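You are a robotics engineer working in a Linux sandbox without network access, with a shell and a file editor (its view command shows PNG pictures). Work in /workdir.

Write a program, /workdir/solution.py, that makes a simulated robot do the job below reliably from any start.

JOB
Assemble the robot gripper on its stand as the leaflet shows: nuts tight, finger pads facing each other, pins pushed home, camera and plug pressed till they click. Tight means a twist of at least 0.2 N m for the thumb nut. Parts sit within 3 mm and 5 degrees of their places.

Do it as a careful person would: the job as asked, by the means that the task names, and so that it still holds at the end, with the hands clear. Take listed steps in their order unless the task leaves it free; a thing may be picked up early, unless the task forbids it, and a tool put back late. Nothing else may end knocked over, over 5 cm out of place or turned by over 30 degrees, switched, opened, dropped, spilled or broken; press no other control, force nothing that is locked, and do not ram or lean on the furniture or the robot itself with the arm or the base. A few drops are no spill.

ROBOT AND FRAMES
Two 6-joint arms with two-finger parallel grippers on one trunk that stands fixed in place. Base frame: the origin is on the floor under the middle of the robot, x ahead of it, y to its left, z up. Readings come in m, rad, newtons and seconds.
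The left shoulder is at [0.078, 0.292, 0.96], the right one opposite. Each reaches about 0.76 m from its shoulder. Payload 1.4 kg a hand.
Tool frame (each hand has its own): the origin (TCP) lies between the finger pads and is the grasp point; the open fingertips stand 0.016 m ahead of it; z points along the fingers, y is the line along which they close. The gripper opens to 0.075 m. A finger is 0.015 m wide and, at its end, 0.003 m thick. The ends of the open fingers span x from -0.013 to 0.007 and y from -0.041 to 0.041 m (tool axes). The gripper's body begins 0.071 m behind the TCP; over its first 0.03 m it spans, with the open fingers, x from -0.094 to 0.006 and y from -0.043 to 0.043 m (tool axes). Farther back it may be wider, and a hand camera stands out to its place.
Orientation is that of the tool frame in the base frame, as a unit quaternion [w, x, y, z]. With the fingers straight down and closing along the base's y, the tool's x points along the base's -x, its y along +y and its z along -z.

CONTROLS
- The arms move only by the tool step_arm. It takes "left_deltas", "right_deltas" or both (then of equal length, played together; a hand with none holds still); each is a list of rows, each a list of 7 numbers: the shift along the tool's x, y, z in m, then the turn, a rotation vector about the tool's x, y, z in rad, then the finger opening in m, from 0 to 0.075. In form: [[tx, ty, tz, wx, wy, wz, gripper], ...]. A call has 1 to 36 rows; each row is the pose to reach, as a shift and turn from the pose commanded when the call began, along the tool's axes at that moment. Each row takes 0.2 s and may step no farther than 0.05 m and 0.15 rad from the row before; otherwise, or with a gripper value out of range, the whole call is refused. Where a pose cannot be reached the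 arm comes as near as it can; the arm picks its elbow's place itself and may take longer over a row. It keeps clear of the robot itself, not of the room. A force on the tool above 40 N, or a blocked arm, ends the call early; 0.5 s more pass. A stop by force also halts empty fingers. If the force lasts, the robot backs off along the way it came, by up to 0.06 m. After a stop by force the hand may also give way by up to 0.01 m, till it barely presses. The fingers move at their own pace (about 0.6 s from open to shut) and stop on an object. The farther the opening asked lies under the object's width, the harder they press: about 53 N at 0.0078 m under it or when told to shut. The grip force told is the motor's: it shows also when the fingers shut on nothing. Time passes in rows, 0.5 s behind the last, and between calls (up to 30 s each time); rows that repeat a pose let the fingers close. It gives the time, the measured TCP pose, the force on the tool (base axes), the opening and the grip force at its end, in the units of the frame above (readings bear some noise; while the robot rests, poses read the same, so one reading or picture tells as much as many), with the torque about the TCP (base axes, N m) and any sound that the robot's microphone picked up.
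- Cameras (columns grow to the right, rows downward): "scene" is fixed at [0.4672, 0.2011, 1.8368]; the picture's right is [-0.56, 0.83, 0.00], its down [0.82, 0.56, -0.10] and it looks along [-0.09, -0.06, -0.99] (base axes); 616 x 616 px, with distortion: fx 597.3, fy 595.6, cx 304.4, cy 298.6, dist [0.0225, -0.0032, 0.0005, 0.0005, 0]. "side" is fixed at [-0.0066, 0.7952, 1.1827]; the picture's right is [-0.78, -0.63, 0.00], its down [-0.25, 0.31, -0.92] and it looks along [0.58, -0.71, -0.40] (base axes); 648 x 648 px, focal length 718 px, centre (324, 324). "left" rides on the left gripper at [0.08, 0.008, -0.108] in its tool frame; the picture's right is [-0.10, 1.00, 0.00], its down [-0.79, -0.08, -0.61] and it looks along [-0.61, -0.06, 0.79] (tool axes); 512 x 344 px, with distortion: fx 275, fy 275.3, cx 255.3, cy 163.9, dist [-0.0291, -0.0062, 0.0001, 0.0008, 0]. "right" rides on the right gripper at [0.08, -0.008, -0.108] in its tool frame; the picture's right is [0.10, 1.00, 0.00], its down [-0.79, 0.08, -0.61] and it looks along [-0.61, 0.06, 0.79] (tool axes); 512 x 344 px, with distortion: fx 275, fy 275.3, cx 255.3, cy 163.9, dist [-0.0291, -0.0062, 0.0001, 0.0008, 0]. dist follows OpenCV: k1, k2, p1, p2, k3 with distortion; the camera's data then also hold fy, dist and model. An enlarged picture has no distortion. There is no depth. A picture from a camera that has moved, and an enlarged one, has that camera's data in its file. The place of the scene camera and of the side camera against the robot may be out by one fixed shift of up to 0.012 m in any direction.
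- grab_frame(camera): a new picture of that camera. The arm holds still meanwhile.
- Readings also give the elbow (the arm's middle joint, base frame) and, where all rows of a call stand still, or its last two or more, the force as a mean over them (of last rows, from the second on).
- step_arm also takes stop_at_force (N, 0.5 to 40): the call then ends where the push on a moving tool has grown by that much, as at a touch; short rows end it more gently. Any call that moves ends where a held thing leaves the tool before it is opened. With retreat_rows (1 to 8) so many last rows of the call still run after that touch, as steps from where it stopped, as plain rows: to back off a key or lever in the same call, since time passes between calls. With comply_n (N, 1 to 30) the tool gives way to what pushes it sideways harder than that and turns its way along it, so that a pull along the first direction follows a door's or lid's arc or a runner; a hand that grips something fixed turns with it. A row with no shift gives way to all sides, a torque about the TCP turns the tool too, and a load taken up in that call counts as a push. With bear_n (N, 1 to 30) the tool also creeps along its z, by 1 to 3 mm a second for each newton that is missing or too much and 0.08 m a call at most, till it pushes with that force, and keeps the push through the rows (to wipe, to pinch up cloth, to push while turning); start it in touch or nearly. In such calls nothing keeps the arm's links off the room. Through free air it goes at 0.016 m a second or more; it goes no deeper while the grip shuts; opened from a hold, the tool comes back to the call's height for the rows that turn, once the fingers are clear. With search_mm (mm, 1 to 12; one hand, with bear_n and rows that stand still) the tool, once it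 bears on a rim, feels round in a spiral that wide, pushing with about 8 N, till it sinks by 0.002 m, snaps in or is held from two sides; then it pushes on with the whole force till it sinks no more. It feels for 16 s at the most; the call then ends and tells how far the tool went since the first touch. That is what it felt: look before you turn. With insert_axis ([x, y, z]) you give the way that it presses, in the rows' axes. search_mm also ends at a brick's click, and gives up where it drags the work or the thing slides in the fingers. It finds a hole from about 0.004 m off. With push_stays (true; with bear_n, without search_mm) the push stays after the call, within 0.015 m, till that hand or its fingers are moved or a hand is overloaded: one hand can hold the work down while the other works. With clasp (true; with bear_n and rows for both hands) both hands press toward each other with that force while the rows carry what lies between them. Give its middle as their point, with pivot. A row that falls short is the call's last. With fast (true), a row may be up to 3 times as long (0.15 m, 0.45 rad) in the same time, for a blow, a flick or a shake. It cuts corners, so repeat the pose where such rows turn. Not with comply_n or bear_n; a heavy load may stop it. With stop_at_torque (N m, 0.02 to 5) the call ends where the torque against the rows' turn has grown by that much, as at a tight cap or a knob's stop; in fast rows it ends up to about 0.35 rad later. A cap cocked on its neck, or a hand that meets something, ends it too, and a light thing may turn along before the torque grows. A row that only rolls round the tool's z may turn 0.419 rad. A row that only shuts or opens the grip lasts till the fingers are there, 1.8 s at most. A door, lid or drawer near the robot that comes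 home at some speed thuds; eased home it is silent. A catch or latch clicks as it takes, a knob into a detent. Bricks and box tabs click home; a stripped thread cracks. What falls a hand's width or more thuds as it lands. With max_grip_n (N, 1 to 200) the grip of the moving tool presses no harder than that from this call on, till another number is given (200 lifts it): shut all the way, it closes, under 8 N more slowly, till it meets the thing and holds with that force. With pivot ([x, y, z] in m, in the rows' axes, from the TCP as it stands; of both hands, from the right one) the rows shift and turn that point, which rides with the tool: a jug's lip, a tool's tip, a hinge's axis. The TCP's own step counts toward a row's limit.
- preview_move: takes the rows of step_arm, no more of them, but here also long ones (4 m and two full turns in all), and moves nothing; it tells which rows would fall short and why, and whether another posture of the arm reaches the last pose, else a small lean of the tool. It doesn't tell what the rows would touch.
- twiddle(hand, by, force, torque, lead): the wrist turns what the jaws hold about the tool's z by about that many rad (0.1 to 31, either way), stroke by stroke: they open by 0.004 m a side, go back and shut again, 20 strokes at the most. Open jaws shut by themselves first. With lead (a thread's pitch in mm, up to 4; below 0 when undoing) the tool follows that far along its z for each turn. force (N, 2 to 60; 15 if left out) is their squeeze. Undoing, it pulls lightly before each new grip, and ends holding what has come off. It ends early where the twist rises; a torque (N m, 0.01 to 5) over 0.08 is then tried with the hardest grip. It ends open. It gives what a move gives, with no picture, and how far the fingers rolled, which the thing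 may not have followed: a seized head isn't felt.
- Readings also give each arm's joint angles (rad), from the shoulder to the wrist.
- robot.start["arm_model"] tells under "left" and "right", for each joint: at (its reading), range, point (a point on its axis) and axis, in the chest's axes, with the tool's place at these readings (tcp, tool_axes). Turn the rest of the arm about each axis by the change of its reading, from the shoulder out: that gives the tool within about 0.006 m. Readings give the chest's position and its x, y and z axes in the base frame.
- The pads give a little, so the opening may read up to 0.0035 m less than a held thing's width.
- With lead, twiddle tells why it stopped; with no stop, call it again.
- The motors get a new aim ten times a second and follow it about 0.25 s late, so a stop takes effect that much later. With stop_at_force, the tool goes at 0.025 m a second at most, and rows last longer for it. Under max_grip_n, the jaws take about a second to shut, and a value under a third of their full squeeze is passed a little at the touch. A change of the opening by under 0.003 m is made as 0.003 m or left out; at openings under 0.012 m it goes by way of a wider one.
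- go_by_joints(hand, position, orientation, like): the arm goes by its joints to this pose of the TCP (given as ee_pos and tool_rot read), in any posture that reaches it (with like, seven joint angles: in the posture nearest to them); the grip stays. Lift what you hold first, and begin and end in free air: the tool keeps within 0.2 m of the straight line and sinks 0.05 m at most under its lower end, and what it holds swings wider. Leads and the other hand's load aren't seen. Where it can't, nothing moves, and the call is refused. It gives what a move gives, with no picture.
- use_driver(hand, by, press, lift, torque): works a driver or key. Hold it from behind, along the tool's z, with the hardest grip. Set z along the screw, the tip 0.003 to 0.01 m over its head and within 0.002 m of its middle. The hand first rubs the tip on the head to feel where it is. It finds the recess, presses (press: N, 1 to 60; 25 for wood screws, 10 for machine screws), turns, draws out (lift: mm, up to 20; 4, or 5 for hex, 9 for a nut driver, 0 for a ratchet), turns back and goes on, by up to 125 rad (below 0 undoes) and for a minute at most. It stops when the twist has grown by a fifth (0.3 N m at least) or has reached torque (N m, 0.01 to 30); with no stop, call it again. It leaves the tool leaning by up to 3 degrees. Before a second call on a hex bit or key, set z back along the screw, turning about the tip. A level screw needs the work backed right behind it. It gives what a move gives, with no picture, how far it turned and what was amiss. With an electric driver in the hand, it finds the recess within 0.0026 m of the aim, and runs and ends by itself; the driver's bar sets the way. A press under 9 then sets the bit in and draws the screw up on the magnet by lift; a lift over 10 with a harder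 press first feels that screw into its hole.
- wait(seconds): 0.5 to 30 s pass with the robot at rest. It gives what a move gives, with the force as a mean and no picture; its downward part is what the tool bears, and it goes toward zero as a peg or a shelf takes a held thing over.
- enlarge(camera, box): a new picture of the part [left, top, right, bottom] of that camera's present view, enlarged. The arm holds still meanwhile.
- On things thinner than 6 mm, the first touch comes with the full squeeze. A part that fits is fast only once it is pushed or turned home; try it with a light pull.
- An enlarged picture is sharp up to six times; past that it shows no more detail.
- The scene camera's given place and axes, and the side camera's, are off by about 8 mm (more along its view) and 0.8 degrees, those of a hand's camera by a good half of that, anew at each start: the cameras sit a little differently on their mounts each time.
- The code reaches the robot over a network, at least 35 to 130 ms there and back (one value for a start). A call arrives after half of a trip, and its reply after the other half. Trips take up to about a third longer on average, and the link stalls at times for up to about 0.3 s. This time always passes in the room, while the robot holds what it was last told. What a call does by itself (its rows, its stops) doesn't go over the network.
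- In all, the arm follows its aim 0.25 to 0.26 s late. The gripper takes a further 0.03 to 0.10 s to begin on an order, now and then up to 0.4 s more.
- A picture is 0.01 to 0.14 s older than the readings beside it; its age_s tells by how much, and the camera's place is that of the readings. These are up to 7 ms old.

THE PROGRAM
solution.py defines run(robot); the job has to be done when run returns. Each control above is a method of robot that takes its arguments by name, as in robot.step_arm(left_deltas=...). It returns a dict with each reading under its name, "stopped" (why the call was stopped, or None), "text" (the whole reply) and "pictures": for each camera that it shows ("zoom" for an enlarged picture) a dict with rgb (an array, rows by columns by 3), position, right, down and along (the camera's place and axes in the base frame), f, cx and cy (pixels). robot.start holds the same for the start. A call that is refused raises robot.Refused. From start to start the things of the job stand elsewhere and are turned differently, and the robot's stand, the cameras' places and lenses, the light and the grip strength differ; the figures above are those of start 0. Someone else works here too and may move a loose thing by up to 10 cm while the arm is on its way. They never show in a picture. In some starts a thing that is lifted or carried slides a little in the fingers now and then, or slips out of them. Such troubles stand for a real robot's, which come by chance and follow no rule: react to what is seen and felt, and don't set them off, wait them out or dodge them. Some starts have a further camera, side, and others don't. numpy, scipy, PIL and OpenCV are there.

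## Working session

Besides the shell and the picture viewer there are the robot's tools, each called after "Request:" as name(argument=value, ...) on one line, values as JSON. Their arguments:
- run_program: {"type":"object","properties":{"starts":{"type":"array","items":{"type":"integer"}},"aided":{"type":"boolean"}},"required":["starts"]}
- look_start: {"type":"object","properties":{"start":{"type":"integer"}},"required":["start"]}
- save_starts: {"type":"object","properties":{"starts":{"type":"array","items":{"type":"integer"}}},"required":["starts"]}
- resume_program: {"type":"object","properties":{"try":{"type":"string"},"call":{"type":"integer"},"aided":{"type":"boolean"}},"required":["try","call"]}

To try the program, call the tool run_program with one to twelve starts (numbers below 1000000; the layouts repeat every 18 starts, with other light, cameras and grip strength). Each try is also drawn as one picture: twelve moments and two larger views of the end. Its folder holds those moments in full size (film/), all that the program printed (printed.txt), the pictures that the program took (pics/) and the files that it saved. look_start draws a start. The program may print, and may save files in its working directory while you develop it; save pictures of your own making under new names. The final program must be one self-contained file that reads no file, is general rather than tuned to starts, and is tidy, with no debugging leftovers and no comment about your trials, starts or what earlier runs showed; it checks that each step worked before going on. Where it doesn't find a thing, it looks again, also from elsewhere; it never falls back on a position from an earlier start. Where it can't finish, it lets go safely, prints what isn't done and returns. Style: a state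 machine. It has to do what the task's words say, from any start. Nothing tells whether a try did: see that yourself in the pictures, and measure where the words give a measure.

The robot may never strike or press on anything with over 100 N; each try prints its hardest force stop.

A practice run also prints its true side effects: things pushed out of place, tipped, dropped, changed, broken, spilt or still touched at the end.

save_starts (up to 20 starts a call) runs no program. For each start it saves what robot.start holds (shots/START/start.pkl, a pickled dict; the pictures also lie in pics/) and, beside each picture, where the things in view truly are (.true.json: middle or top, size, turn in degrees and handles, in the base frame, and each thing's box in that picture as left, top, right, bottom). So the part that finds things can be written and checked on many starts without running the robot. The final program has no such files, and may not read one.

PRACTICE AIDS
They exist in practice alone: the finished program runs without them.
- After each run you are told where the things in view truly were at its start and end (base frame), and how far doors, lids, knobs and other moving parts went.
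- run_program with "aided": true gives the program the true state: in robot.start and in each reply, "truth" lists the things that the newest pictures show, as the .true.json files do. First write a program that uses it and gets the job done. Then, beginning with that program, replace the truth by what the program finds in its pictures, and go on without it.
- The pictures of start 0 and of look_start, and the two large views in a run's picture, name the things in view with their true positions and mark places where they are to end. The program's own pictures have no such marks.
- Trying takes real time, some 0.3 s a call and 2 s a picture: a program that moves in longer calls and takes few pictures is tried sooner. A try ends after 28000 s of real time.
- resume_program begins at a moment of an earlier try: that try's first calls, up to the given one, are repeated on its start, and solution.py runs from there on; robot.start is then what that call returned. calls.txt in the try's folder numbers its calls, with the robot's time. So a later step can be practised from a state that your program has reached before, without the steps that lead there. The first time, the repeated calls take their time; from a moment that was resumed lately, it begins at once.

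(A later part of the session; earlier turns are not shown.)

```bash
cd /workdir; cat src/a_geo.py src/c_model.py src/e_parts.py src/l_steps.py; cat tools/build.sh
```

```text
import contextlib
import functools
import math

import cv2
import numpy as np
from scipy import ndimage
from scipy.spatial import ConvexHull
from scipy.spatial.transform import Rotation

MM = 0.001
DEG = math.pi / 180
EX, EY, EZ = np.eye(3)


# ---------------------------------------------------------------- poses (4 x 4 matrices)

def unit(v):
    v = np.asarray(v, float)
    return v / (np.linalg.norm(v) + 1e-12)


def rot(v):
    return cv2.Rodrigues(np.asarray(v, float).reshape(3, 1))[0]


def rotvec(R):
    return Rotation.from_matrix(R[:3, :3]).as_rotvec()


def angle(R):
    return math.acos(min(1.0, max(-1.0, (R[0, 0] + R[1, 1] + R[2, 2] - 1) / 2)))


def pose(p=(0, 0, 0), R=None):
    T = np.eye(4)
    T[:3, 3] = p
    if R is not None:
        T[:3, :3] = R
    return T


def turned(v, about=(0, 0, 0)):
    """The motion that turns by the rotation vector v about a point."""
    R = rot(v)
    return pose(np.asarray(about, float) - R @ np.asarray(about, float), R)


def inv(T):
    return pose(-T[:3, :3].T @ T[:3, 3], T[:3, :3].T)


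def apply(T, X):
    return np.asarray(X, float) @ T[:3, :3].T + T[:3, 3]


def between(A, B, s):
    """The pose a share s of the way from A to B."""
    return pose(A[:3, 3] + s * (B[:3, 3] - A[:3, 3]), A[:3, :3] @ rot(s * rotvec(A[:3, :3].T @ B[:3, :3])))


def wrap(a):
    return (a + math.pi) % (2 * math.pi) - math.pi


def heading(v):
    return math.atan2(v[1], v[0])


def quat(T):
    x, y, z, w = Rotation.from_matrix(T[:3, :3]).as_quat()
    return [float(w), float(x), float(y), float(z)]


def hand_down(yaw, lean=(0, 0)):
    """Tool axes with the fingers down and the camera trailing the heading `yaw`, then leant by a level rotation vector."""
    return rot([lean[0], lean[1], 0]) @ rot(EZ * yaw) @ np.diag([-1.0, 1.0, -1.0])


# ---------------------------------------------------------------- shapes

COLOURS = ["table", "blue", "red", "yellow", "brass", "orange", "white", "black", "metal"]
TABLE, BLUE, RED, YELLOW, BRASS, ORANGE, WHITE, BLACK, METAL = range(9)
OUTLINE, CREASE, MARK = range(3)


class Shape:
    """A thing made of rounded boxes. Sizes are given in mm and kept in m.

    An edge sample is a row of `rows`: core point, tangent, the normals of the two faces that meet there, the
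    radius that rounds it, whether it is a mark, its colour, its solid, and its weights as an outline and as a
    crease. A mark is a line drawn on one face; its second normal points away from the darker side.
    """

    def __init__(self, step=1.0):
        self.step = step
        self.rows = np.zeros((0, 18))
        self.faces = np.zeros((0, 7))
        self.solids, self.boxes = [], []
        self.cloud = np.zeros((0, 3))

    def _edges(self, T, core, tangent, n1, n2, radius, colour, weights, mark=False):
        core = np.atleast_2d(core)
        R = T[:3, :3].T
        parts = [apply(T, core * MM)] + [np.broadcast_to(v, core.shape) @ R for v in (tangent, n1, n2)]
        rest = np.tile([radius * MM, mark, colour, len(self.solids) - 1, *weights], (len(core), 1))
        self.rows = np.vstack([self.rows, np.hstack(parts + [rest])])

    def _ring(self, a, b, corner):
        """Points and outward normals round a rectangle of half sizes a and b with round corners."""
        points, normals = [], []
        for k in range(4):
            n = rot(EZ * k * math.pi / 2) @ EX
            t = np.cross(EZ, n)
            out, half = (a, b - corner) if k % 2 == 0 else (b, a - corner)
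            count = int(2 * half / self.step + 0.13)
            for s in (np.arange(count) + 0.5) / max(count, 1) * 2 - 1:
                points.append(n * out + t * half * s)
                normals.append(n)
            count = max(int(corner * math.pi / 2 / self.step), 3) if corner > 1.9 else 0
            for s in (np.arange(count) + 0.5) / max(count, 1) * math.pi / 2:
                m = n * math.cos(s) + t * math.sin(s)
                points.append(n * (out - corner) + t * half + m * corner)
                normals.append(m)
        return np.array(points), np.array(normals)

    def box(self, size, at, colour, corner=0.0, fillet=0.0, R=None, ends=(1, 1), creases=(0, 0, 0)):
        """A box with its middle at `at`. `corner` rounds it about its z, `fillet` rounds its two ends.

        `ends` weighs the rims of its bottom and top as outlines; `creases` weighs them and its sides as inner edges.
        """
        a, b, c = np.array(size, float) / 2
        T = pose(np.array(at, float) * MM, R)
        corner = max(corner, fillet)
        turns = np.arange(16 if corner > 1.9 else 4) * (math.pi / 8 if corner > 1.9 else math.pi / 2)
        N = np.vstack([np.stack([np.cos(turns), np.sin(turns), 0 * turns], 1), EZ, -EZ])
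        far = np.abs(N) @ [a - corner, b - corner, c] + corner * (N[:, 2] == 0)
        N = N @ T[:3, :3].T
        self.solids.append((N, far * MM + N @ T[:3, 3], T[:3, 3], math.sqrt(a * a + b * b + c * c) * MM))
        self.boxes.append((inv(T), np.array([a - corner, b - corner, c]) * MM, corner * MM))
        P, n = self._ring(a, b, corner)
        for sign, weights in zip((-1, 1), zip(ends, creases)):
            if any(weights):
                self._edges(T, P - n * fillet + EZ * sign * (c - fillet), np.cross(EZ, n), EZ * sign, n, fillet, colour, weights)
        count = max(int(2 * (c - fillet) / self.step + 0.13), 1)
        z = ((np.arange(count) + 0.5) / count * 2 - 1) * (c - fillet)
        for sx, sy in ((1, 1), (1, -1), (-1, 1), (-1, -1)):
            core = np.stack([0 * z + sx * (a - corner), 0 * z + sy * (b - corner), z], 1)
            self._edges(T, core, EZ, EX * sx, EY * sy, corner, colour, (1, creases[2]))
        faces = [np.hstack([P + EZ * h, n]) for h in z[len(z) // 6::max(len(z) // 3, 1)]]
        for sign in (-1, 1):
            faces += [np.hstack([P * s + EZ * sign * c, 0 * P + EZ * sign])[::2] for s in (0.85, 0.6)]
        faces = np.vstack(faces)[::2]
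        faces = np.hstack([apply(T, faces[:, :3] * MM), faces[:, 3:] @ T[:3, :3].T, 0 * faces[:, :1] + colour])
        self.faces = np.vstack([self.faces, faces])
        rim = np.vstack([P[::max(int(4 / self.step), 1)], P[::max(int(4 / self.step), 1)] * 0.5])
        levels = np.linspace(-c, c, int(2 * c / 8) + 2)
        self.cloud = np.vstack([self.cloud] + [apply(T, (rim + EZ * h) * MM) for h in levels])
        return self

    def rod(self, width, low, high, colour, at=(0, 0), fillet=0.0, **more):
        return self.box((width, width, high - low), (*at, (low + high) / 2), colour, width / 2, fillet, **more)

    def mark(self, size, at, colour, corner=0.0, R=None, dark_inside=True):
        """The rim of a hole or a patch on a face of the last solid; the face looks along the mark's z."""
        P, n = self._ring(size[0] / 2, size[1] / 2, corner)
        self._edges(pose(np.array(at, float) * MM, R), P, np.cross(EZ, n), EZ, n if dark_inside else -n, 0, colour,
                    (1, 1), True)
        return self

    def patch(self, size, at, colour, R):
        """A light patch on a face of the last solid."""
        T = pose(np.array(at, float) * MM, R)
        spots = np.stack(np.meshgrid(np.linspace(-0.45, 0.45, 12), np.linspace(-0.4, 0.4, 6), [0]), -1).reshape(-1, 3)
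        under = (np.abs(apply(inv(T), self.faces[:, :3])) < np.array([*size, 2]) * MM / 2).all(1)
        faces = np.hstack([apply(T, spots * [*size, 0] * MM), 0 * spots + R[:, 2], 0 * spots[:, :1] + colour])
        self.faces = np.vstack([self.faces[~under], faces])
        return self.mark(size, at, colour, R=R, dark_inside=False)

    def line(self, a, b, facing, outward):
        """A straight dark outline from a to b that shows from the side `facing`."""
        a, b = np.array(a, float), np.array(b, float)
        count = max(int(np.linalg.norm(b - a) / self.step), 2)
        core = a + (b - a) * np.linspace(0.12, 0.88, count)[:, None]
        self._edges(pose(), core, unit(b - a), unit(facing), unit(outward), 0, BLACK, (1, 1), True)
        return self

    def hole(self, width, at, colour, **more):
        return self.mark((width, width), at, colour, width / 2, **more)

    def distance(self, X):
        """How far points given in its frame lie outside the shape."""
        out = np.full(len(X), np.inf)
        for into, half, corner in self.boxes:
            x, y, z = (np.abs(apply(into, X)) - half).T
            flat = np.hypot(x.clip(0), y.clip(0)) + np.maximum(x, y).clip(None, 0) - corner
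            out = np.minimum(out, np.hypot(flat.clip(0), z.clip(0)) + np.maximum(flat, z).clip(None, 0))
        return out


def hull(points):
    """The convex solid round some points."""
    planes = np.unique(ConvexHull(points).equations.round(6), axis=0)
    middle = points.mean(0)
    return planes[:, :3], -planes[:, 3], middle, np.linalg.norm(points - middle, axis=1).max()


def hidden(points, eye, solids, own=None, margin=-0.25 * MM):
    """Which points lie behind one of the convex solids (normals, offsets, middle, radius) as seen from `eye`."""
    out = np.zeros(len(points), bool)
    ray = eye - points
    length = np.linalg.norm(ray, axis=1) + 1e-9
    for k, (N, far, middle, radius) in enumerate(solids):
        to = middle - points
        miss = (to * to).sum(1) - ((to * ray).sum(1) / length) ** 2
        near = np.flatnonzero((miss < (radius + abs(margin)) ** 2) & ~out & (True if own is None else own != k))
        if len(near):
            gap, rate = far + margin - points[near] @ N.T, ray[near] @ N.T
            s = gap / np.where(np.abs(rate) < 1e-12, 1e-12, rate)
            enter = np.where(rate < 0, s, 0).max(1)
            leave = np.where(rate >= 0, s, 1).min(1)
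            out[near] = enter < leave
    return out


def moved(solids, T):
    R, p = T[:3, :3], T[:3, 3]
    return [(N @ R.T, far + N @ R.T @ p, R @ middle + p, radius) for N, far, middle, radius in solids]


def visible_edges(shape, eye, blockers, skip):
    """The edge samples that show from `eye`, all in the shape's frame: point, tangent, outward way, kind, colour, weight."""
    rows = shape.rows[::skip]
    core, tangent, n1, n2 = rows[:, 0:3], rows[:, 3:6], rows[:, 6:9], rows[:, 9:12]
    radius, mark = rows[:, 12:13], rows[:, 13] > 0
    view = eye - core
    view /= np.linalg.norm(view, axis=1, keepdims=True)
    f1, f2 = (n1 * view).sum(1), (n2 * view).sum(1)
    outline = ~mark & (f1 * f2 <= 0)
    weight = np.where(outline, rows[:, 16], rows[:, 17])
    keep = (weight > 0) & (outline | (mark & (f1 > 0.25)) | (~mark & (f1 > 0.02) & (f2 > 0.02)))
    across = np.cross(tangent, view)
    size = np.linalg.norm(across, axis=1, keepdims=True)
    keep &= size[:, 0] > 0.2
    across *= np.sign((across * np.where(mark[:, None], n2, n1 + n2)).sum(1, keepdims=True)) / (size + 1e-9)
    points = core + radius * np.where(outline[:, None], across, (n1 + n2) * math.sqrt(0.5))
    keep = np.flatnonzero(keep)
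    keep = keep[~hidden(points[keep] + 0.3 * MM * across[keep] * outline[keep, None], eye,
                        shape.solids, rows[keep, 15].astype(int), -0.1 * MM)]
    keep = keep[~hidden(points[keep], eye, blockers, None, 0.0)]
    kind = np.where(outline, OUTLINE, np.where(mark, MARK, CREASE))
    return points[keep], tangent[keep], across[keep], kind[keep], rows[keep, 14].astype(int), weight[keep]


def in_the_way(solids, middle, radius):
    """Those solids that may hide a ball from an eye at the origin."""
    far = np.linalg.norm(middle)
    return [solid for solid in solids if (along := solid[2] @ middle / far) < far + radius + solid[3]
            and np.linalg.norm(solid[2] - along * middle / far) < solid[3] + 1.2 * radius * max(along + solid[3], 0) / far]


# ---------------------------------------------------------------- the parts

BENCH = 0.72
FRONT = rot(EX * math.pi / 2)


class Kind:
    """One kind of part: its shape, the axes that can point up at rest, and where it can be gripped.

    `spin` tells how many turns about its z leave it looking the same (0: it is round). A grip is the closing
    axis, the width there (mm), the middle of the grip (mm) and how much less it is liked.
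    """

    def __init__(self, name, shape, colour, count, spin, rests, rare_rests=(), grips=(), set_downs=()):
        self.name, self.shape, self.colour, self.count, self.spin = name, shape, colour, count, spin
        self.rests, self.rare_rests, self.grips = list(rests), list(rare_rests), list(grips)
        self.set_downs = list(set_downs or rests)
        low, high = shape.cloud.min(0), shape.cloud.max(0)
        self.middle, self.size = (low + high) / 2, high - low
        self.radius = np.linalg.norm(self.size) / 2

    def resting(self, up, yaw, spot):
        """The pose on the bench with the axis `up` upward and the middle over `spot`."""
        tip = np.cross(up, EZ)
        R = rot(EZ * yaw) @ rot(unit(tip) * math.acos(up[2]) if tip.any() else EX * math.acos(up[2]))
        middle = R @ self.middle
        return pose([spot[0] - middle[0], spot[1] - middle[1], BENCH - (self.shape.cloud @ R[2]).min()], R)

    def twins(self):
        """The turns about its z that change nothing."""
        count = self.spin or 24
        return [turned(EZ * 2 * math.pi * k / count) for k in range(count)]


PLATE = dict(ends=(0.3, 1), creases=(0, 1, 0))


def stand_shape():
    shape = Shape(1.5).box((110, 80, 6), (0, 0, 3), BLACK, fillet=0.8, ends=(0.5, 1))
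    for x, y in ((1, 1), (1, -1), (-1, 1), (-1, -1)):
        shape.hole(7.5, (46.2 * x, 31 * y, 6.2), METAL, dark_inside=False)
    shape.rod(57.5, 6, 25, BLACK, ends=(0, 0.5))
    shape.box((140, 43.8, 9.8), (0, 0, 36.9), METAL, fillet=0.6, ends=(0.6, 1), creases=(0, 0.6, 0))
    for x in (-57, 57):
        shape.rod(5.8, 41.8, 83.7, METAL, at=(x, 0), fillet=1.2, ends=(0, 1))
    return shape


def spacer_shape():
    shape = Shape(1.5).box((140, 44, 12), (0, 0, 6), WHITE, 6.4, 0.4, **PLATE)
    return shape.hole(6, (-57, 0, 11.2), WHITE).hole(6, (57, 0, 11.2), WHITE)


def bracket_shape():
    shape = Shape(1.5).box((140, 44, 10), (0, 0, 5), BLUE, 6.4, 0.6, ends=(0.6, 1), creases=(0, 0.4, 0))
    shape.hole(7.6, (-57, 0, 10), BLUE).hole(7.6, (57, 0, 10), BLUE)
    shape.box((51.4, 54.7, 10), (0, -48.35, 5), BLUE, ends=(0.6, 1), creases=(0, 0.4, 0))
    return shape.mark((26, 16), (0, -56, 10), BLUE)


def body_shape():
    shape = Shape(1.5).box((140, 44, 7.7), (0, 0, 3.85), BLACK, 6.2, 0.6)
    shape.hole(7.4, (-57, 0, 7.7), BLACK).hole(7.4, (57, 0, 7.7), BLACK)
    shape.box((57.6, 44, 42), (0, 0, 25), BLACK, fillet=3.8, ends=(0, 1))
    shape.patch((44.6, 20.7), (0, -22.1, 26.6), WHITE, FRONT).patch((44.6, 20.7), (0, 22.1, 26.6), WHITE, FRONT.T)
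    for x in (-17, 17):
        shape.box((20.1, 29.9, 20), (x, 0, 56), METAL, fillet=0.3, creases=(0, 0.4, 0.3))
        shape.mark((10.4, 14.6), (x, 0, 66), METAL)
        shape.hole(4.8, (x, -15, 57.1), METAL, R=FRONT).hole(4.8, (x, 15, 57.1), METAL, R=FRONT.T)
    return shape


def nut_shape():
    shape = Shape().rod(20, 0, 5, BRASS, ends=(0.5, 0), creases=(0.6, 0, 0)).hole(8, (0, 0, 0), BRASS, R=FRONT @ FRONT)
    return shape.rod(25.8, 5, 26, BRASS, ends=(0.5, 1), creases=(0.6, 0.6, 0)).hole(6.6, (0, 0, 26), BRASS)


def finger_shape():
    shape = Shape().box((9.8, 14, 20), (0, 0, 10), METAL, fillet=0.6, ends=(1, 0), creases=(0.2, 0, 0.2))
    shape.hole(5.8, (0, -7, 10), METAL, R=FRONT).hole(5.8, (0, 7, 10), METAL, R=FRONT.T)
    shape.box((13.8, 18.1, 48.4), (0, 0, 44.2), METAL, fillet=1.2, creases=(0.1, 0.5, 0.2))
    return shape.box((4, 16.3, 27), (7.9, 0, 53.5), BLUE, fillet=0.8)


def pin_shape():
    return Shape().box((15, 15, 22), (0, 0, 41), RED, fillet=2.5).rod(5, 0, 30, METAL, fillet=0.8, ends=(1, 0))


def camera_shape():
    shape = Shape().box((24.2, 14.2, 9), (0, 0, -4.5), BLACK, fillet=1.0, ends=(1, 0))
    shape.box((52.1, 32.1, 26), (0, 0, 13), YELLOW, 4, 1.2).hole(12.2, (15, 0, 26), YELLOW)
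    return shape.rod(20, 26, 30.8, BLACK, at=(-11, 0), fillet=0.6)


def plug_shape():
    shape = Shape().rod(9.9, 0, 8.5, METAL, fillet=0.8, ends=(1, 0)).rod(14.8, 8.5, 19.4, METAL, fillet=0.3)
    return shape.rod(14.2, 19.4, 32.9, ORANGE, fillet=3.2, ends=(0, 1))


def tray_shape():
    shape = Shape(1.5).box((170, 44, 12), (0, 0, 6), WHITE, 4, 0.6, **PLATE).mark((26, 16), (36, 0, 12), WHITE)
    return shape.mark((11.5, 15.5), (-66, 0, 12), WHITE).mark((11.5, 15.5), (-22, 0, 12), WHITE)


def holder_shape():
    return Shape().box((28, 28, 10), (0, 0, 5), WHITE, 4, **PLATE).hole(10.7, (0, 0, 10), WHITE)


STAND = Kind("stand", stand_shape(), METAL, 1, 2, [EZ])
TRAY = Kind("tray", tray_shape(), WHITE, 1, 1, [EZ])
HOLDER = Kind("holder", holder_shape(), WHITE, 1, 4, [EZ])
SPACER = Kind("spacer plate", spacer_shape(), WHITE, 1, 2, [EZ], [EY], [(EY, 44, (x, 0, 6), x / 40) for x in (0, 25, 47)])
BRACKET = Kind("camera bracket", bracket_shape(), BLUE, 1, 1, [EZ], [],
               [(EY, 44, (x, 0, 5), abs(x) / 15 - 2.6) for x in (-47, -40, 40, 47)] + [(EX, 52, (0, y, 5), 0.5) for y in (-38, -45)])
BODY = Kind("gripper body", body_shape(), BLACK, 1, 2, [EZ], [EY],
            [(EY, 44, (0, 0, 34), 0), (EX, 58, (0, 0, 34), 0.2)])
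NUT = Kind("thumb nut", nut_shape(), BRASS, 2, 0, [EZ], [-EZ, EY], [(EX, 26, (0, 0, 16), 0)], [EZ, EY])
FINGER = Kind("padded finger", finger_shape(), BLUE, 2, 1, [EZ, EY, -EY, EX], [-EZ, -EX],
              [(EY, 18, (0, 0, 56), 0), (EX, 17, (1.5, 0, 57), 0.2)], [EZ, EY, -EY])
PIN = Kind("lock pin", pin_shape(), RED, 2, 4, [EY], [-EZ], [(EX, 15, (0, 0, 43), 0), (EZ, 52, (0, 0, 26), 3)])
CAMERA = Kind("wrist camera", camera_shape(), YELLOW, 1, 1, [EY, -EY], [EZ, EX, -EX],
              [(EX, 52, (0, 0, 13), 0), (EY, 32, (0, 0, 14), 0), (EZ, 40, (-7, 0, 11), 3)], [EY, -EY, EZ])
PLUG = Kind("link plug", plug_shape(), ORANGE, 1, 0, [EY], [EZ, -EZ],
            [(EX, 14.5, (0, 0, 22), 0), (EZ, 33, (0, 0, 16.5), 4)], [EY, EZ])
COLLAR = Shape().rod(20, 30.9, 31, METAL, ends=(0, 1), creases=(0, 1, 0))
OVER = turned(EX * math.pi, EZ * 15.5 * MM)
LOOKALIKES = [[BRACKET], [BODY], [TRAY, SPACER], [CAMERA], [PIN], [HOLDER, NUT], [PLUG], [FINGER]]


# ---------------------------------------------------------------- the leaflet

THREAD, PITCH, TIGHT = 6.2 * MM, 1 * MM, 0.3


class Step:
    """One part of the leaflet: its seat on a host (mm), how deep it goes in along its own z, and how hard (N).

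    It is home when it is seen to stand out by less than `slack` (mm). `turns` are the ends of a stroke that screws
    it on; `clicks` counts the joints that have clicked once it is in.
    """

    def __init__(self, kind, host, at, depth, push, R=None, slack=1.5, turns=(), clicks=0):
        self.kind, self.host, self.seat = kind, host, pose(np.array(at) * MM, R)
        self.depth, self.lead, self.push, self.slack = depth * MM, min(depth / 3, 5) * MM, push, slack * MM
        self.turns, self.clicks = turns, clicks
        self.thing, self.out, self.tight, self.home, self.tries = None, self.depth, False, False, 0

    @property
    def done(self):
        return self.thing is not None and self.thing.fitted

    def goal(self, out=0.0):
        return (self.host.thing.T if self.host.done else self.host.goal()) @ self.seat @ pose(EZ * out)

    def place(self):
        poses = [self.goal() @ twin for twin in self.kind.twins()]
        return Place(poses, poses[0][:3, 2] * (self.depth + 8 * MM), self.turns, self.push)


def leaflet():
    stand = Step(STAND, None, (0, 0, 0), 0, 0)
    spacer = Step(SPACER, stand, (0, 0, 41.8), 42, 8, slack=3)
    bracket = Step(BRACKET, stand, (0, 0, 53.8), 30, 8, slack=3)
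    body = Step(BODY, stand, (0, 0, 63.8), 20, 8, slack=3)
    nuts = [Step(NUT, stand, (x, 0, 71.5), 12, 4, turns=(-0.45, 0.45)) for x in (-57, 57)]
    fingers = [Step(FINGER, body, (x, 0, 46.2), 20, 8, rot(EZ * math.pi * (x > 0))) for x in (-17, 17)]
    pins = [Step(PIN, body, (x, 15, 57.1), 30, 11, FRONT, slack=1.8) for x in (-17, 17)]
    camera = Step(CAMERA, bracket, (0, -56, 10), 9, 28, clicks=1)
    plug = Step(PLUG, camera, (15, 0, 18), 9.2, 24, clicks=2)
    return [stand, spacer, bracket, body, *nuts, *fingers, *pins, camera, plug]
#!/bin/bash
cd /workdir
if [ "$1" = final ]; then cat src/[a-y]_*.py > solution.py; else cat src/[a-z]_*.py > solution.py; fi
python3 -m py_compile solution.py && wc -l solution.py
```

```bash
cd /workdir; cat src/j_world.py src/i_room.py
```

```text
# ---------------------------------------------------------------- seeing and keeping clear

SEEN, SURE, FITTED = 0.33, 0.15, 1.3


class Thing(Frame):
    """A part or a fixture. `trust` adds up how well the pictures bore it out."""

    def __init__(self, belief, kind, T):
        super().__init__(belief, None, T, spread(0.05, 0.05))
        self.kind, self.shape = kind, kind.shape
        self.fitted, self.trust = False, 0.0
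        self.settled = self.explained = np.zeros(3)

    @property
    def middle(self):
        return apply(self.T, self.kind.middle)

    @property
    def rise(self):
        """How high the thing that bears it is; 0 on the bench."""
        height = apply(self.T, self.shape.cloud)[:, 2].min() - BENCH
        return height * (height > 4 * MM)

    def align(self, T):
        """Of the poses that look the same, take the one nearest to T. Returns the turn that this took."""
        D = inv(self.T) @ T
        turn, step = math.atan2(D[1, 0] - D[0, 1], D[0, 0] + D[1, 1]), 2 * math.pi / (self.kind.spin or 360)
        twin = turned(EZ * round(turn / step) * step)
        self.shift_by(twin)
        return twin


def in_jaws(local, size):
    """The covariance of a held thing's pose, which the jaws fix only along the line in which they close."""
    A = adjoint(inv(local))
    return A @ spread([size, 0.25, size], [0.3, 1.2 * size, 0.3]) @ A.T


class Ghost:
    """The room that a part is going to take."""

    def __init__(self, kind, T):
        self.kind, self.shape, self.T, self.middle = kind, kind.shape, T, apply(T, kind.middle)


class Eye:
    """A camera. It keeps a few of its pictures until an arm moves."""

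    def __init__(self, robot, name, frame, hand=None):
        self.robot, self.name, self.frame, self.hand = robot, name, frame, hand
        self.lens = Picture(robot.start["pictures"][name])
        self.table = self.lens.table
        self.kept, self.kept_at = [], None

    def box_round(self, uv):
        """The part of the view to enlarge so as to show some pixels; None if that is about the whole."""
        size = self.lens.size
        low, high = uv.min(0).clip(0, size), uv.max(0).clip(0, size)
        share = max(((high - low + 12) / size).max(), 1 / 6)
        if share > 0.8:
            return None
        low = ((low + high - share * size) / 2).clip(0, size * (1 - share))
        return [int(v) for v in (*low, *np.minimum(low + share * size + 1, size))]

    def shoot(self, box):
        reply = self.robot.enlarge(camera=self.name, box=box) if box else self.robot.grab_frame(camera=self.name)
        picture = Picture(reply["pictures"]["zoom" if box else self.name])
        if self.hand:
            self.hand.read(picture.told @ inv(self.hand.mount))
        self.kept = self.kept[:1] + self.kept[1:][-3:] + [picture]
        return picture


class World:
    """What the robot knows, and its ways to learn more."""

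    def __init__(self, robot):
        self.belief = Belief()
        self.hands = [Hand(robot, name, self.belief) for name in ("left", "right")]
        self.eyes = {hand: Eye(robot, hand.name, hand.camera, hand) for hand in self.hands}
        told = Picture(robot.start["pictures"]["scene"]).told
        self.scene = Eye(robot, "scene", Frame(self.belief, None, told, spread([9, 9, 15], 0.8)))
        self.things, self.stand, self.room = [], None, None

    def blockers(self, eye, but=None):
        """The solids that may hide something from an eye, in its frame."""
        into = inv(eye.frame.T)
        solids = [solid for thing in self.things if thing is not but for solid in moved(thing.shape.solids, into @ thing.T)]
        if eye.hand:
            return solids + moved(GRIPPER.solids(eye.hand.opening)[3:], into @ eye.hand.tool.T)
        return solids + [solid for hand in self.hands for solid in moved(hand.solids(), into)]

    def picture(self, eye, X=None, margin=0.0):
        """A picture of the whole view, or one enlarged round the points X with a margin (m)."""
        moves = sum(hand.moves for hand in self.hands)
        if eye.kept_at != moves:
            eye.kept, eye.kept_at = [], moves
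        box, C = None, eye.lens.ray(np.array([(0, 0), eye.lens.size - 1]))
        if X is not None:
            C = apply(inv(eye.frame.T), X)
            C = np.vstack([C + margin * np.array([1, 1, 0]), C - margin * np.array([1, 1, 0])])
            C = C[C[:, 2] > 0.02]
            uv = eye.lens.pixels(C)
            if not eye.lens.inside(uv).any():
                return None
            box, C = eye.box_round(uv), C[eye.lens.inside(uv)]
        wanted = eye.lens.f * (eye.lens.size[0] / (box[2] - box[0]) if box else 1)
        for picture in eye.kept:
            if picture.f > 0.7 * wanted and picture.inside(picture.pixels(C), -1).all():
                return picture
        picture = eye.shoot(box)
        self._tint(eye, picture)
        return picture

    def _tint(self, eye, picture):
        """Read the bench top's tints where it should show."""
        camera = eye.frame.T
        uv = np.stack(np.meshgrid(*[np.linspace(5, n - 6, 26) for n in picture.size]), -1).reshape(-1, 2)
        spots = on_plane(picture, camera, uv, BENCH)
        X = apply(inv(camera), spots)
        bare = self.room.seen_bare(spots) if self.room else np.linalg.norm(spots[:, :2] - [0.45, 0], axis=1) < 0.35
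        picture.table = eye.table
        picture.read_table(uv[bare][~hidden(X[bare], np.zeros(3), self.blockers(eye), None, 3 * MM)])
        eye.table = picture.table

    def fit(self, eye, frame, shape, blockers):
        """Fit a shape where it is believed to be, in a picture enlarged to suit."""
        margin = 3 * math.sqrt(np.linalg.eigvalsh(frame.doubt(eye.frame)[:3, :3])[-1]) + 3 * MM
        picture = self.picture(eye, apply(frame.T, shape.rows[::5, :3]), margin)
        if picture is None:
            return None
        return Fit(picture, shape, frame.seen_from(eye.frame)[0], frame.doubt(eye.frame), blockers)

    def _hiding(self, eye, thing):
        """The solids in front of a thing, or None if too little of it can show."""
        M = thing.seen_from(eye.frame)[0]
        blockers = in_the_way(self.blockers(eye, thing), apply(M, thing.kind.middle), thing.kind.radius + 0.02)
        sight = Sight(eye.lens, thing.shape, M, blockers, 0.5)
        return blockers if len(sight.X) * sight.length > 0.8 * thing.kind.radius else None

    def take_bearings(self, eye):
        """Place a hand's camera roughly by where the things show in its whole view."""
        picture = self.picture(eye)
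        for thing in sorted(self.things, key=lambda t: -t.kind.radius * (1 + (t.kind is BRACKET))):
            blockers = self._hiding(eye, thing)
            if blockers is not None:
                fit = Fit(picture, thing.shape, thing.seen_from(eye.frame)[0], thing.doubt(eye.frame), blockers)
                if fit.merit > 0.3 and fit.sight.framed > 0.6:
                    self.belief.learn(thing, eye.frame, fit.M, *fit.place_only())

    def watch(self, eye, thing):
        """Look at a thing and learn from it. Returns how well it showed (0 to 1), or nan if it can't show there."""
        blockers = self._hiding(eye, thing)
        fit = None if blockers is None else self.fit(eye, thing, thing.shape, blockers)
        if fit is None or not fit.shown:
            return math.nan
        if eye.hand and thing is not eye.hand.held and fit.merit < 0.4:
            slack = spread(1.2, 0.1)
            wider = Fit(fit.picture, thing.shape, thing.seen_from(eye.frame)[0], thing.doubt(eye.frame) + slack, blockers)
            if wider.merit > max(fit.merit + 0.17, 0.38):
                log('wider', f'{fit.merit:.2f} {wider.merit:.2f}', off(fit.M, wider.M))
                eye.hand.play.loosen(slack)
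                fit = wider
        if fit.surprise > 25 and fit.merit > 0.35 and not thing.fitted and not thing.parent:
            thing.loosen(at_rest(thing.kind, thing.T, 4, 4, 1, 1))
            fit = self.fit(eye, thing, thing.shape, blockers)
        merit = fit.merit if fit.surprise < 30 else 0.0
        if merit > 0.35:
            self.belief.learn(thing, eye.frame, fit.M, fit.H, fit.g)
        thing.trust += (merit - 0.42) * min(fit.shown / (3 * thing.kind.radius), 1) * (1 if eye.hand else 0.3)
        thing.trust = min(thing.trust, FITTED) if thing.fitted else thing.trust
        return merit

    def examine(self, eye, thing):
        """Watch a loose thing, after trying whether it lies, or sits in the jaws, otherwise than believed."""
        kind, blockers = thing.kind, self._hiding(eye, thing)
        picture = None if blockers is None else self.picture(eye, apply(thing.T, thing.shape.cloud), 0.012)
        if picture is None:
            return math.nan
        if thing is eye.hand.held:
            thing.loosen(in_jaws(thing.local, 0.3))
        fit = Fit(picture, thing.shape, thing.seen_from(eye.frame)[0], thing.doubt(eye.frame), blockers)
        merit = fit.merit * (fit.surprise < 30)
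        rival = None
        if thing is not eye.hand.held:
            lean = min(self.clearance(apply(thing.T, thing.shape.cloud)[None], 0.0, thing)[:2]) < 0.01
            rival = hunt(picture, eye.frame.T, kind, thing.middle, 15, self.blockers(eye, thing), True, thing.rise, lean)
            if rival and rival.merit > max(merit + 0.07, 0.35) and self.vacant(kind, eye.frame.T @ rival.M, thing):
                self.lay(thing, eye.frame.T @ rival.M)
        else:
            starts = [pose(way * 7 * MM) @ thing.local for way in (EX, -EX, EZ, -EZ)]
            starts += [turned(EY * turn * DEG, EZ * 0.008) @ thing.local for turn in range(-20, 21, 4) if merit < 0.42]
            rival = max((Fit(picture, thing.shape, inv(eye.frame.local) @ local, in_jaws(local, 3), blockers)
                         for local in starts), key=lambda entry: entry.merit * entry.shown * (1 - 10 * apart(entry.M, fit.M)))
            if rival.merit > max(merit + 0.1, 0.35) and rival.merit * rival.shown > 1.2 * merit * fit.shown + 5 * MM:
                thing.loosen(in_jaws(thing.local, 5))
                self.belief.learn(thing, eye.frame, rival.M, rival.H, rival.g)
        log('examine', kind.name, f'{fit.merit:.2f} sur {fit.surprise:.0f}', rival and f'{rival.merit:.2f} {off(fit.M, rival.M)}')
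        merit = self.watch(eye, thing)
        if kind is NUT and merit > 0.25 and self._upturned(eye, thing, picture, blockers):
            lift = apply(thing.T, thing.shape.cloud)[:, 2].min() - apply(thing.T @ OVER, thing.shape.cloud)[:, 2].min()
            if thing.parent:
                thing.shift_by(OVER)
            else:
                self.lay(thing, pose(EZ * lift) @ thing.T @ OVER)
            return self.watch(eye, thing)
        return merit

    @staticmethod
    def _upturned(eye, nut, picture, blockers):
        """Whether the ring of a nut's collar tells that the other end shows than is believed."""
        M = nut.seen_from(eye.frame)[0]
        facing = -unit(apply(M, NUT.middle)) @ M[:3, 2]
        ring = Fit(picture, COLLAR, M if facing > 0 else M @ OVER, spread([0.5, 0.5, 0.8], 0.5), blockers)
        log('ring', round(facing, 2), round(ring.support, 2), round(ring.shown / MM))
        return abs(facing) > 0.6 and ring.shown > 0.04 and (ring.support > 0.42) == (facing > 0)

    def watch_jaws(self, hand):
        """The jaws' outline tells how the camera sits on the hand."""
        fit = self.fit(self.eyes[hand], hand.tool, GRIPPER.outline(hand.opening), [])
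        if fit.support > 0.4 and fit.surprise < 30:
            self.belief.learn(hand.tool, hand.camera, fit.M, fit.H, fit.g)
        return fit.support

    def candidates(self, eye, kinds, count, near=None, thorough=False, rise=0.0, but=None):
        """Resting things of some kinds that an eye sees and that are not known yet: (merit, kind, pose), best first."""
        whole, camera, found = self.picture(eye), eye.frame.T, []
        blockers = self.blockers(eye, but)

        def region(X):
            reach = np.min([np.linalg.norm((X - hand.kinematics.foot)[..., :2], axis=-1) for hand in self.hands], 0)
            return ((reach < 0.78) & (self.room.on_bench(X, 0.002) if self.room else X[..., 0] > 0.25)
                    & (near is None or np.linalg.norm((X - near)[..., :2], axis=-1) < 0.16))

        for kind in kinds:
            reach = max(0.6 * kind.radius, 0.015)
            spots = likely_spots(whole, camera, kind, region, rise)
            spots = spots[~hidden(apply(inv(camera), spots), np.zeros(3), blockers, None, 0.0)]
            if self.room and len(spots):
                spots = spots[self.room.distances(spots)[0] > -0.025]
            for spot in spots[:count]:
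                picture = self.picture(eye, spot[None], 1.2 * kind.radius + reach)
                fit = picture and hunt(picture, camera, kind, spot, reach / MM, blockers, thorough, rise, thorough)
                if fit and fit.merit > 0.33 and fit.shown > 1.2 * kind.radius and (not rise or self.borne(kind, camera @ fit.M)):
                    found.append((fit.merit * math.sqrt(fit.sight.framed), kind, camera @ fit.M))
        found.sort(key=lambda entry: -entry[0])
        best = []
        for merit, kind, T in found:
            if self.vacant(kind, T, but, -np.inf) and not any(overlap(kind, T, other, U) for _, other, U in best):
                best.append((merit, kind, T))
        return best

    def vacant(self, kind, T, but, trust=SURE):
        """Whether a thing would take up no room of another that is trusted so far."""
        return not any(overlap(kind, T, other.kind, other.T) for other in self.things
                       if other is not but and (other.fitted or other.trust > trust))

    def borne(self, kind, T):
        """Whether a thing would touch a bigger one with its foot."""
        X = apply(T, kind.shape.cloud)
        foot = X[X[:, 2] < X[:, 2].min() + 2 * MM]
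        return any(other.shape.distance(apply(inv(other.T), foot)).min() < 3 * MM + 0.1 * (foot[0, 2] - BENCH)
                   for other in self.things if other.kind.radius > 0.9 * kind.radius and other.kind is not kind)

    def lay(self, thing, T):
        """Believe no more than that a thing rests about at T: flat if that is nearly so, and maybe on another thing."""
        kind, flat = thing.kind, laid_flat(thing.kind, T)
        if apart(flat, T) > 3.5 * MM:
            return thing.reset(None, T, at_rest(kind, T, 15, 5, 5, 5))
        return thing.reset(None, flat, at_rest(kind, flat, 15, 5, 6 if self.borne(kind, flat) else 0.4, 0.5))

    def add(self, eye, kind, T):
        thing = Thing(self.belief, kind, T)
        self.lay(thing, T)
        self.things.append(thing)
        self.watch(eye, thing)
        thing.trust = min(thing.trust, 0.1)
        return thing

    def clearance(self, X, radii, but=None, within=0.03, ghosts=()):
        """For rows of balls: each row's least distance to hard things, to piles and to the bench top."""
        flat = X.reshape(-1, 3)
        hard, piles = self.room.distances(flat)
        hard = np.minimum(hard, to_trunk(flat))
        low, high = flat.min(0) - 0.09, flat.max(0) + 0.09
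        reach = np.broadcast_to(radii, X.shape[:-1]).ravel() + within
        for thing in (*self.things, *ghosts):
            middle, radius = thing.middle, thing.kind.radius
            if thing is not but and (middle + radius > low).all() and (middle - radius < high).all():
                near = np.flatnonzero(((flat - middle) ** 2).sum(1) < (radius + reach) ** 2)
                hard[near] = np.minimum(hard[near], thing.shape.distance(apply(inv(thing.T), flat[near])))
        return [(d.reshape(X.shape[:-1]) - radii).min(-1) for d in (hard, piles, flat[:, 2] - BENCH)]


def to_trunk(X):
    """How far points are from the slab that carries the arms and from the arms' feet."""
    x, y, z = X[:, 0], np.abs(X[:, 1]), X[:, 2]
    slab = np.maximum(np.maximum(x - 0.16, y - 0.45), z - 0.89)
    return np.minimum(slab, np.maximum(np.hypot(x - 0.06, y - 0.3) - 0.06, z - 0.99))


def overlap(kind, T, other, U):
    """Whether two things would take up the same room."""
    if kind.radius > other.radius:
        kind, T, other, U = other, U, kind, T
    X = apply(inv(U) @ T, kind.middle + 0.7 * (kind.shape.cloud - kind.middle))
    return (other.shape.distance(X) < 0).mean() > 0.1


# ---------------------------------------------------------------- the room

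class Room:
    """The bench and whatever stands on or round it that is not a known thing.

    Its frame lies on the bench top under the stand, with y toward the back. The leaflet leans back, and so do wide
    patches beside it that no camera has seen as bare bench. Whatever else hides the bench from the scene camera is a
    pile of voxels, from which each later view carves those that it looks through. Only dark piles count as tall,
    and none reaches far out over its foot.
    """

    CELL, VOXEL, LEAN, LEAFLET = 2 * MM, 8 * MM, 14 * DEG, 0.42
    LOW, SIZE = np.array([-0.72, -0.32, 0]), np.array([1.44, 0.68, 0.208])

    def __init__(self, stand, picture, camera):
        self.cells = self._grid(self.CELL, [1, 1, 0])[:, :, 0]
        self.voxels = self._grid(self.VOXEL, [1, 1, 1])
        self.T = stand
        self.T = stand @ turned(EZ * self._skew(picture, camera))
        self.eye = apply(inv(self.T), camera[:3, 3])
        self.floor = np.zeros(self.cells.shape[:2], bool)
        self.air = np.zeros(self.voxels.shape[:3], bool)
        self.see(picture, camera)
        self.top, self.shaded = self.floor.copy(), np.zeros_like(self.floor)
        self.leaflet = self._leaflet()
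        self.in_view = picture.inside(picture.pixels(apply(inv(camera) @ self.T, self.cells)), 2)
        bench = self._big(ndimage.binary_opening(self.floor, iterations=3), 2000)
        ranges = [self.cells[:, 0, 0][bench.sum(1) > 20], self.cells[0, :, 1][bench.sum(0) > 20]]
        self.low, self.high = np.array([(ticks.min(), ticks.max()) for ticks in ranges]).T
        self.maps = None

    def _grid(self, step, axes):
        ticks = [low + (np.arange(round(size / step)) + 0.5) * step if used else [0]
                 for low, size, used in zip(self.LOW, self.SIZE, axes)]
        return np.stack(np.meshgrid(*ticks, indexing="ij"), -1).astype(np.float32)

    @staticmethod
    def _light(picture, share):
        return picture.rgb.max(2) > share * picture.table[2]

    def _width(self, X, picture, camera, mask=None):
        """For points in the room's frame: how wide (m) the bare bench, or a mask, shows round each."""
        if mask is None:
            mask = cv2.medianBlur(picture.maps(1)[TABLE, BORDER:-BORDER, BORDER:-BORDER], 3) > 0.5
        width = cv2.distanceTransform(mask.astype(np.uint8), cv2.DIST_L2, 3).clip(0, 99)
        C = apply(inv(camera) @ self.T, X)
        uv = picture.pixels(C)
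        at = np.round(uv).clip(0, picture.size - 1).astype(int)
        return width[at[..., 1], at[..., 0]] * C[..., 2].clip(0) / picture.f * picture.inside(uv)

    @staticmethod
    def _big(mask, area):
        labels = ndimage.label(mask)[0]
        return (np.bincount(labels.ravel()) > area)[labels] & mask

    def _skew(self, picture, camera):
        """The direction of the bench's long edges."""
        bench = self._big(self._width(self.cells, picture, camera) > 0, 2000)
        rim = self.cells[bench & ~ndimage.binary_erosion(bench, iterations=2)]
        rim = rim[picture.inside(picture.pixels(apply(inv(camera) @ self.T, rim)), 8) & (rim[:, 1] < -0.08)]
        turns = np.arange(-12, 12.1, 0.25) * DEG
        counts = [np.histogram(rim @ rot(EZ * turn)[:, 1], np.arange(-0.5, 0, 4 * MM))[0].max() for turn in turns]
        return turns[np.argmax(counts)] if max(counts) > 100 else 0.0

    def see(self, picture, camera):
        self.floor |= self._width(self.cells, picture, camera) > 0
        self.air[~self.air] = self._width(self.voxels[~self.air], picture, camera) > 0.75 * self.VOXEL
        high = ~self.air & (self.voxels[..., 2] > 0.065)
        self.air[high] = self._width(self.voxels[high], picture, camera, self._light(picture, 0.7)) > 0.75 * self.VOXEL
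        self.maps = None

    def explain(self, shape, T):
        """A known thing accounts for the room it takes and for the bench that it hides from the scene camera."""
        T = inv(self.T) @ T
        near = np.linalg.norm(self.cells - T[:3, 3], axis=-1) < 0.2
        self.shaded[near] |= hidden(self.cells[near], self.eye, moved(shape.solids, T), None, 7 * MM)
        near = np.linalg.norm(self.voxels - T[:3, 3], axis=-1) < 0.15
        self.air[near] |= shape.distance(apply(inv(T), self.voxels[near])) < 12 * MM
        X = apply(T, shape.cloud)[:, :2]
        self.low, self.high = np.minimum(self.low, X.min(0) - 0.01), np.maximum(self.high, X.max(0) + 0.01)
        self.maps = None

    def _leaflet(self):
        """The cells that the leaflet behind the stand covers: its foot fills a gap of its width in the bare bench."""
        size, (u, v) = self.top.shape[::-1], self.cells[..., :2].transpose(2, 0, 1)
        behind, half, best = (np.abs(u) < 0.16) & (v > 0.06) & (v < 0.2), round(self.LEAFLET / 2 / self.CELL), (-np.inf,)
        for turn in range(-4, 5):
            A = cv2.getRotationMatrix2D(tuple(np.argwhere(behind).mean(0)[::-1]), turn, 1)
            top = cv2.warpAffine(self.top.astype(np.float32), A, size)
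            foot, around = (cv2.boxFilter(top, -1, (15 + rim, 2 * half + 1 + rim), normalize=False) for rim in (0, 10))
            scores = np.where(behind, around - 2.3 * foot, -np.inf)
            if scores.max() > best[0]:
                best = scores.max(), A, np.unravel_index(scores.argmax(), scores.shape)
        (_, A, (a, b)), cover = best, np.zeros(self.top.shape, np.uint8)
        cover[a - half:a + half + 1, b - 7:] = 1
        return cv2.warpAffine(cover, A, size, flags=cv2.WARP_INVERSE_MAP) > 0

    def _build(self):
        v = self.cells[..., 1]
        within = ((self.cells[..., :2] > self.low + 6 * MM) & (self.cells[..., :2] < self.high - 6 * MM)).all(-1)
        taken = (~ndimage.binary_opening(self.floor, iterations=2) | ~within) & (v > 0.05) & ~self.leaflet
        boards = self.leaflet | (cv2.morphologyEx(taken.astype(np.uint8), cv2.MORPH_OPEN, np.ones((101, 45))) > 0)
        to_boards = (ndimage.distance_transform_edt(~boards) - ndimage.distance_transform_edt(boards)) * self.CELL
        piles = ~np.where(self.in_view, self.top, self.floor) & ~self.shaded & within & (v < v[self.leaflet].min() - 8 * MM)
        piles = self._big(ndimage.binary_opening(piles), 20)
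        piles = ndimage.binary_dilation(piles, iterations=2)
        X = self.voxels[~self.air]
        shadows = self.eye + (X - self.eye) * self.eye[2] / (self.eye[2] - X[:, 2:])
        solid = ~self.air
        solid[~self.air] = ndimage.map_coordinates(piles, (shadows - self.LOW)[:, :2].T / self.CELL - 0.5, order=0)
        solid &= (ndimage.distance_transform_edt(~solid[..., :3].any(2)) * self.VOXEL < 0.05)[..., None]
        solid = np.pad(self._big(solid, 3), ((0, 0), (0, 0), (0, 6)))
        self.maps = to_boards, ndimage.distance_transform_edt(~solid) * self.VOXEL

    def seen_bare(self, X):
        at = (apply(inv(self.T), X) - self.LOW)[:, :2].T / self.CELL - 0.5
        return ndimage.map_coordinates(self.floor, at, order=0)

    def on_bench(self, X, margin=0.0):
        X = apply(inv(self.T), X)[..., :2]
        return ((X > self.low + margin) & (X < self.high - margin)).all(-1)

    def distances(self, X):
        """How far points are from the shelf, the wall, the leaflets and the unseen rest of the bench; and from the piles."""
        if self.maps is None:
            self._build()
        low, high, (to_boards, to_piles) = self.low, self.high, self.maps
        u, v, h = (X := apply(inv(self.T), X)).T
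        ends = np.maximum(np.minimum(u - low[0], np.maximum(high[0] - u, h - 0.24)) + 0.018, low[1] - 0.03 - v)
        at = np.stack([u - self.LOW[0], v - h * math.tan(self.LEAN) - self.LOW[1]]) / self.CELL - 0.5
        boards = np.maximum(ndimage.map_coordinates(to_boards, at, order=0, mode="nearest"), h - 0.31)
        piles = ndimage.map_coordinates(to_piles, (X - self.LOW).T / self.VOXEL - 0.5, order=1, cval=0.2)
        return np.minimum(np.minimum(ends, high[1] + 0.01 - v), boards), piles - 2 * MM
```

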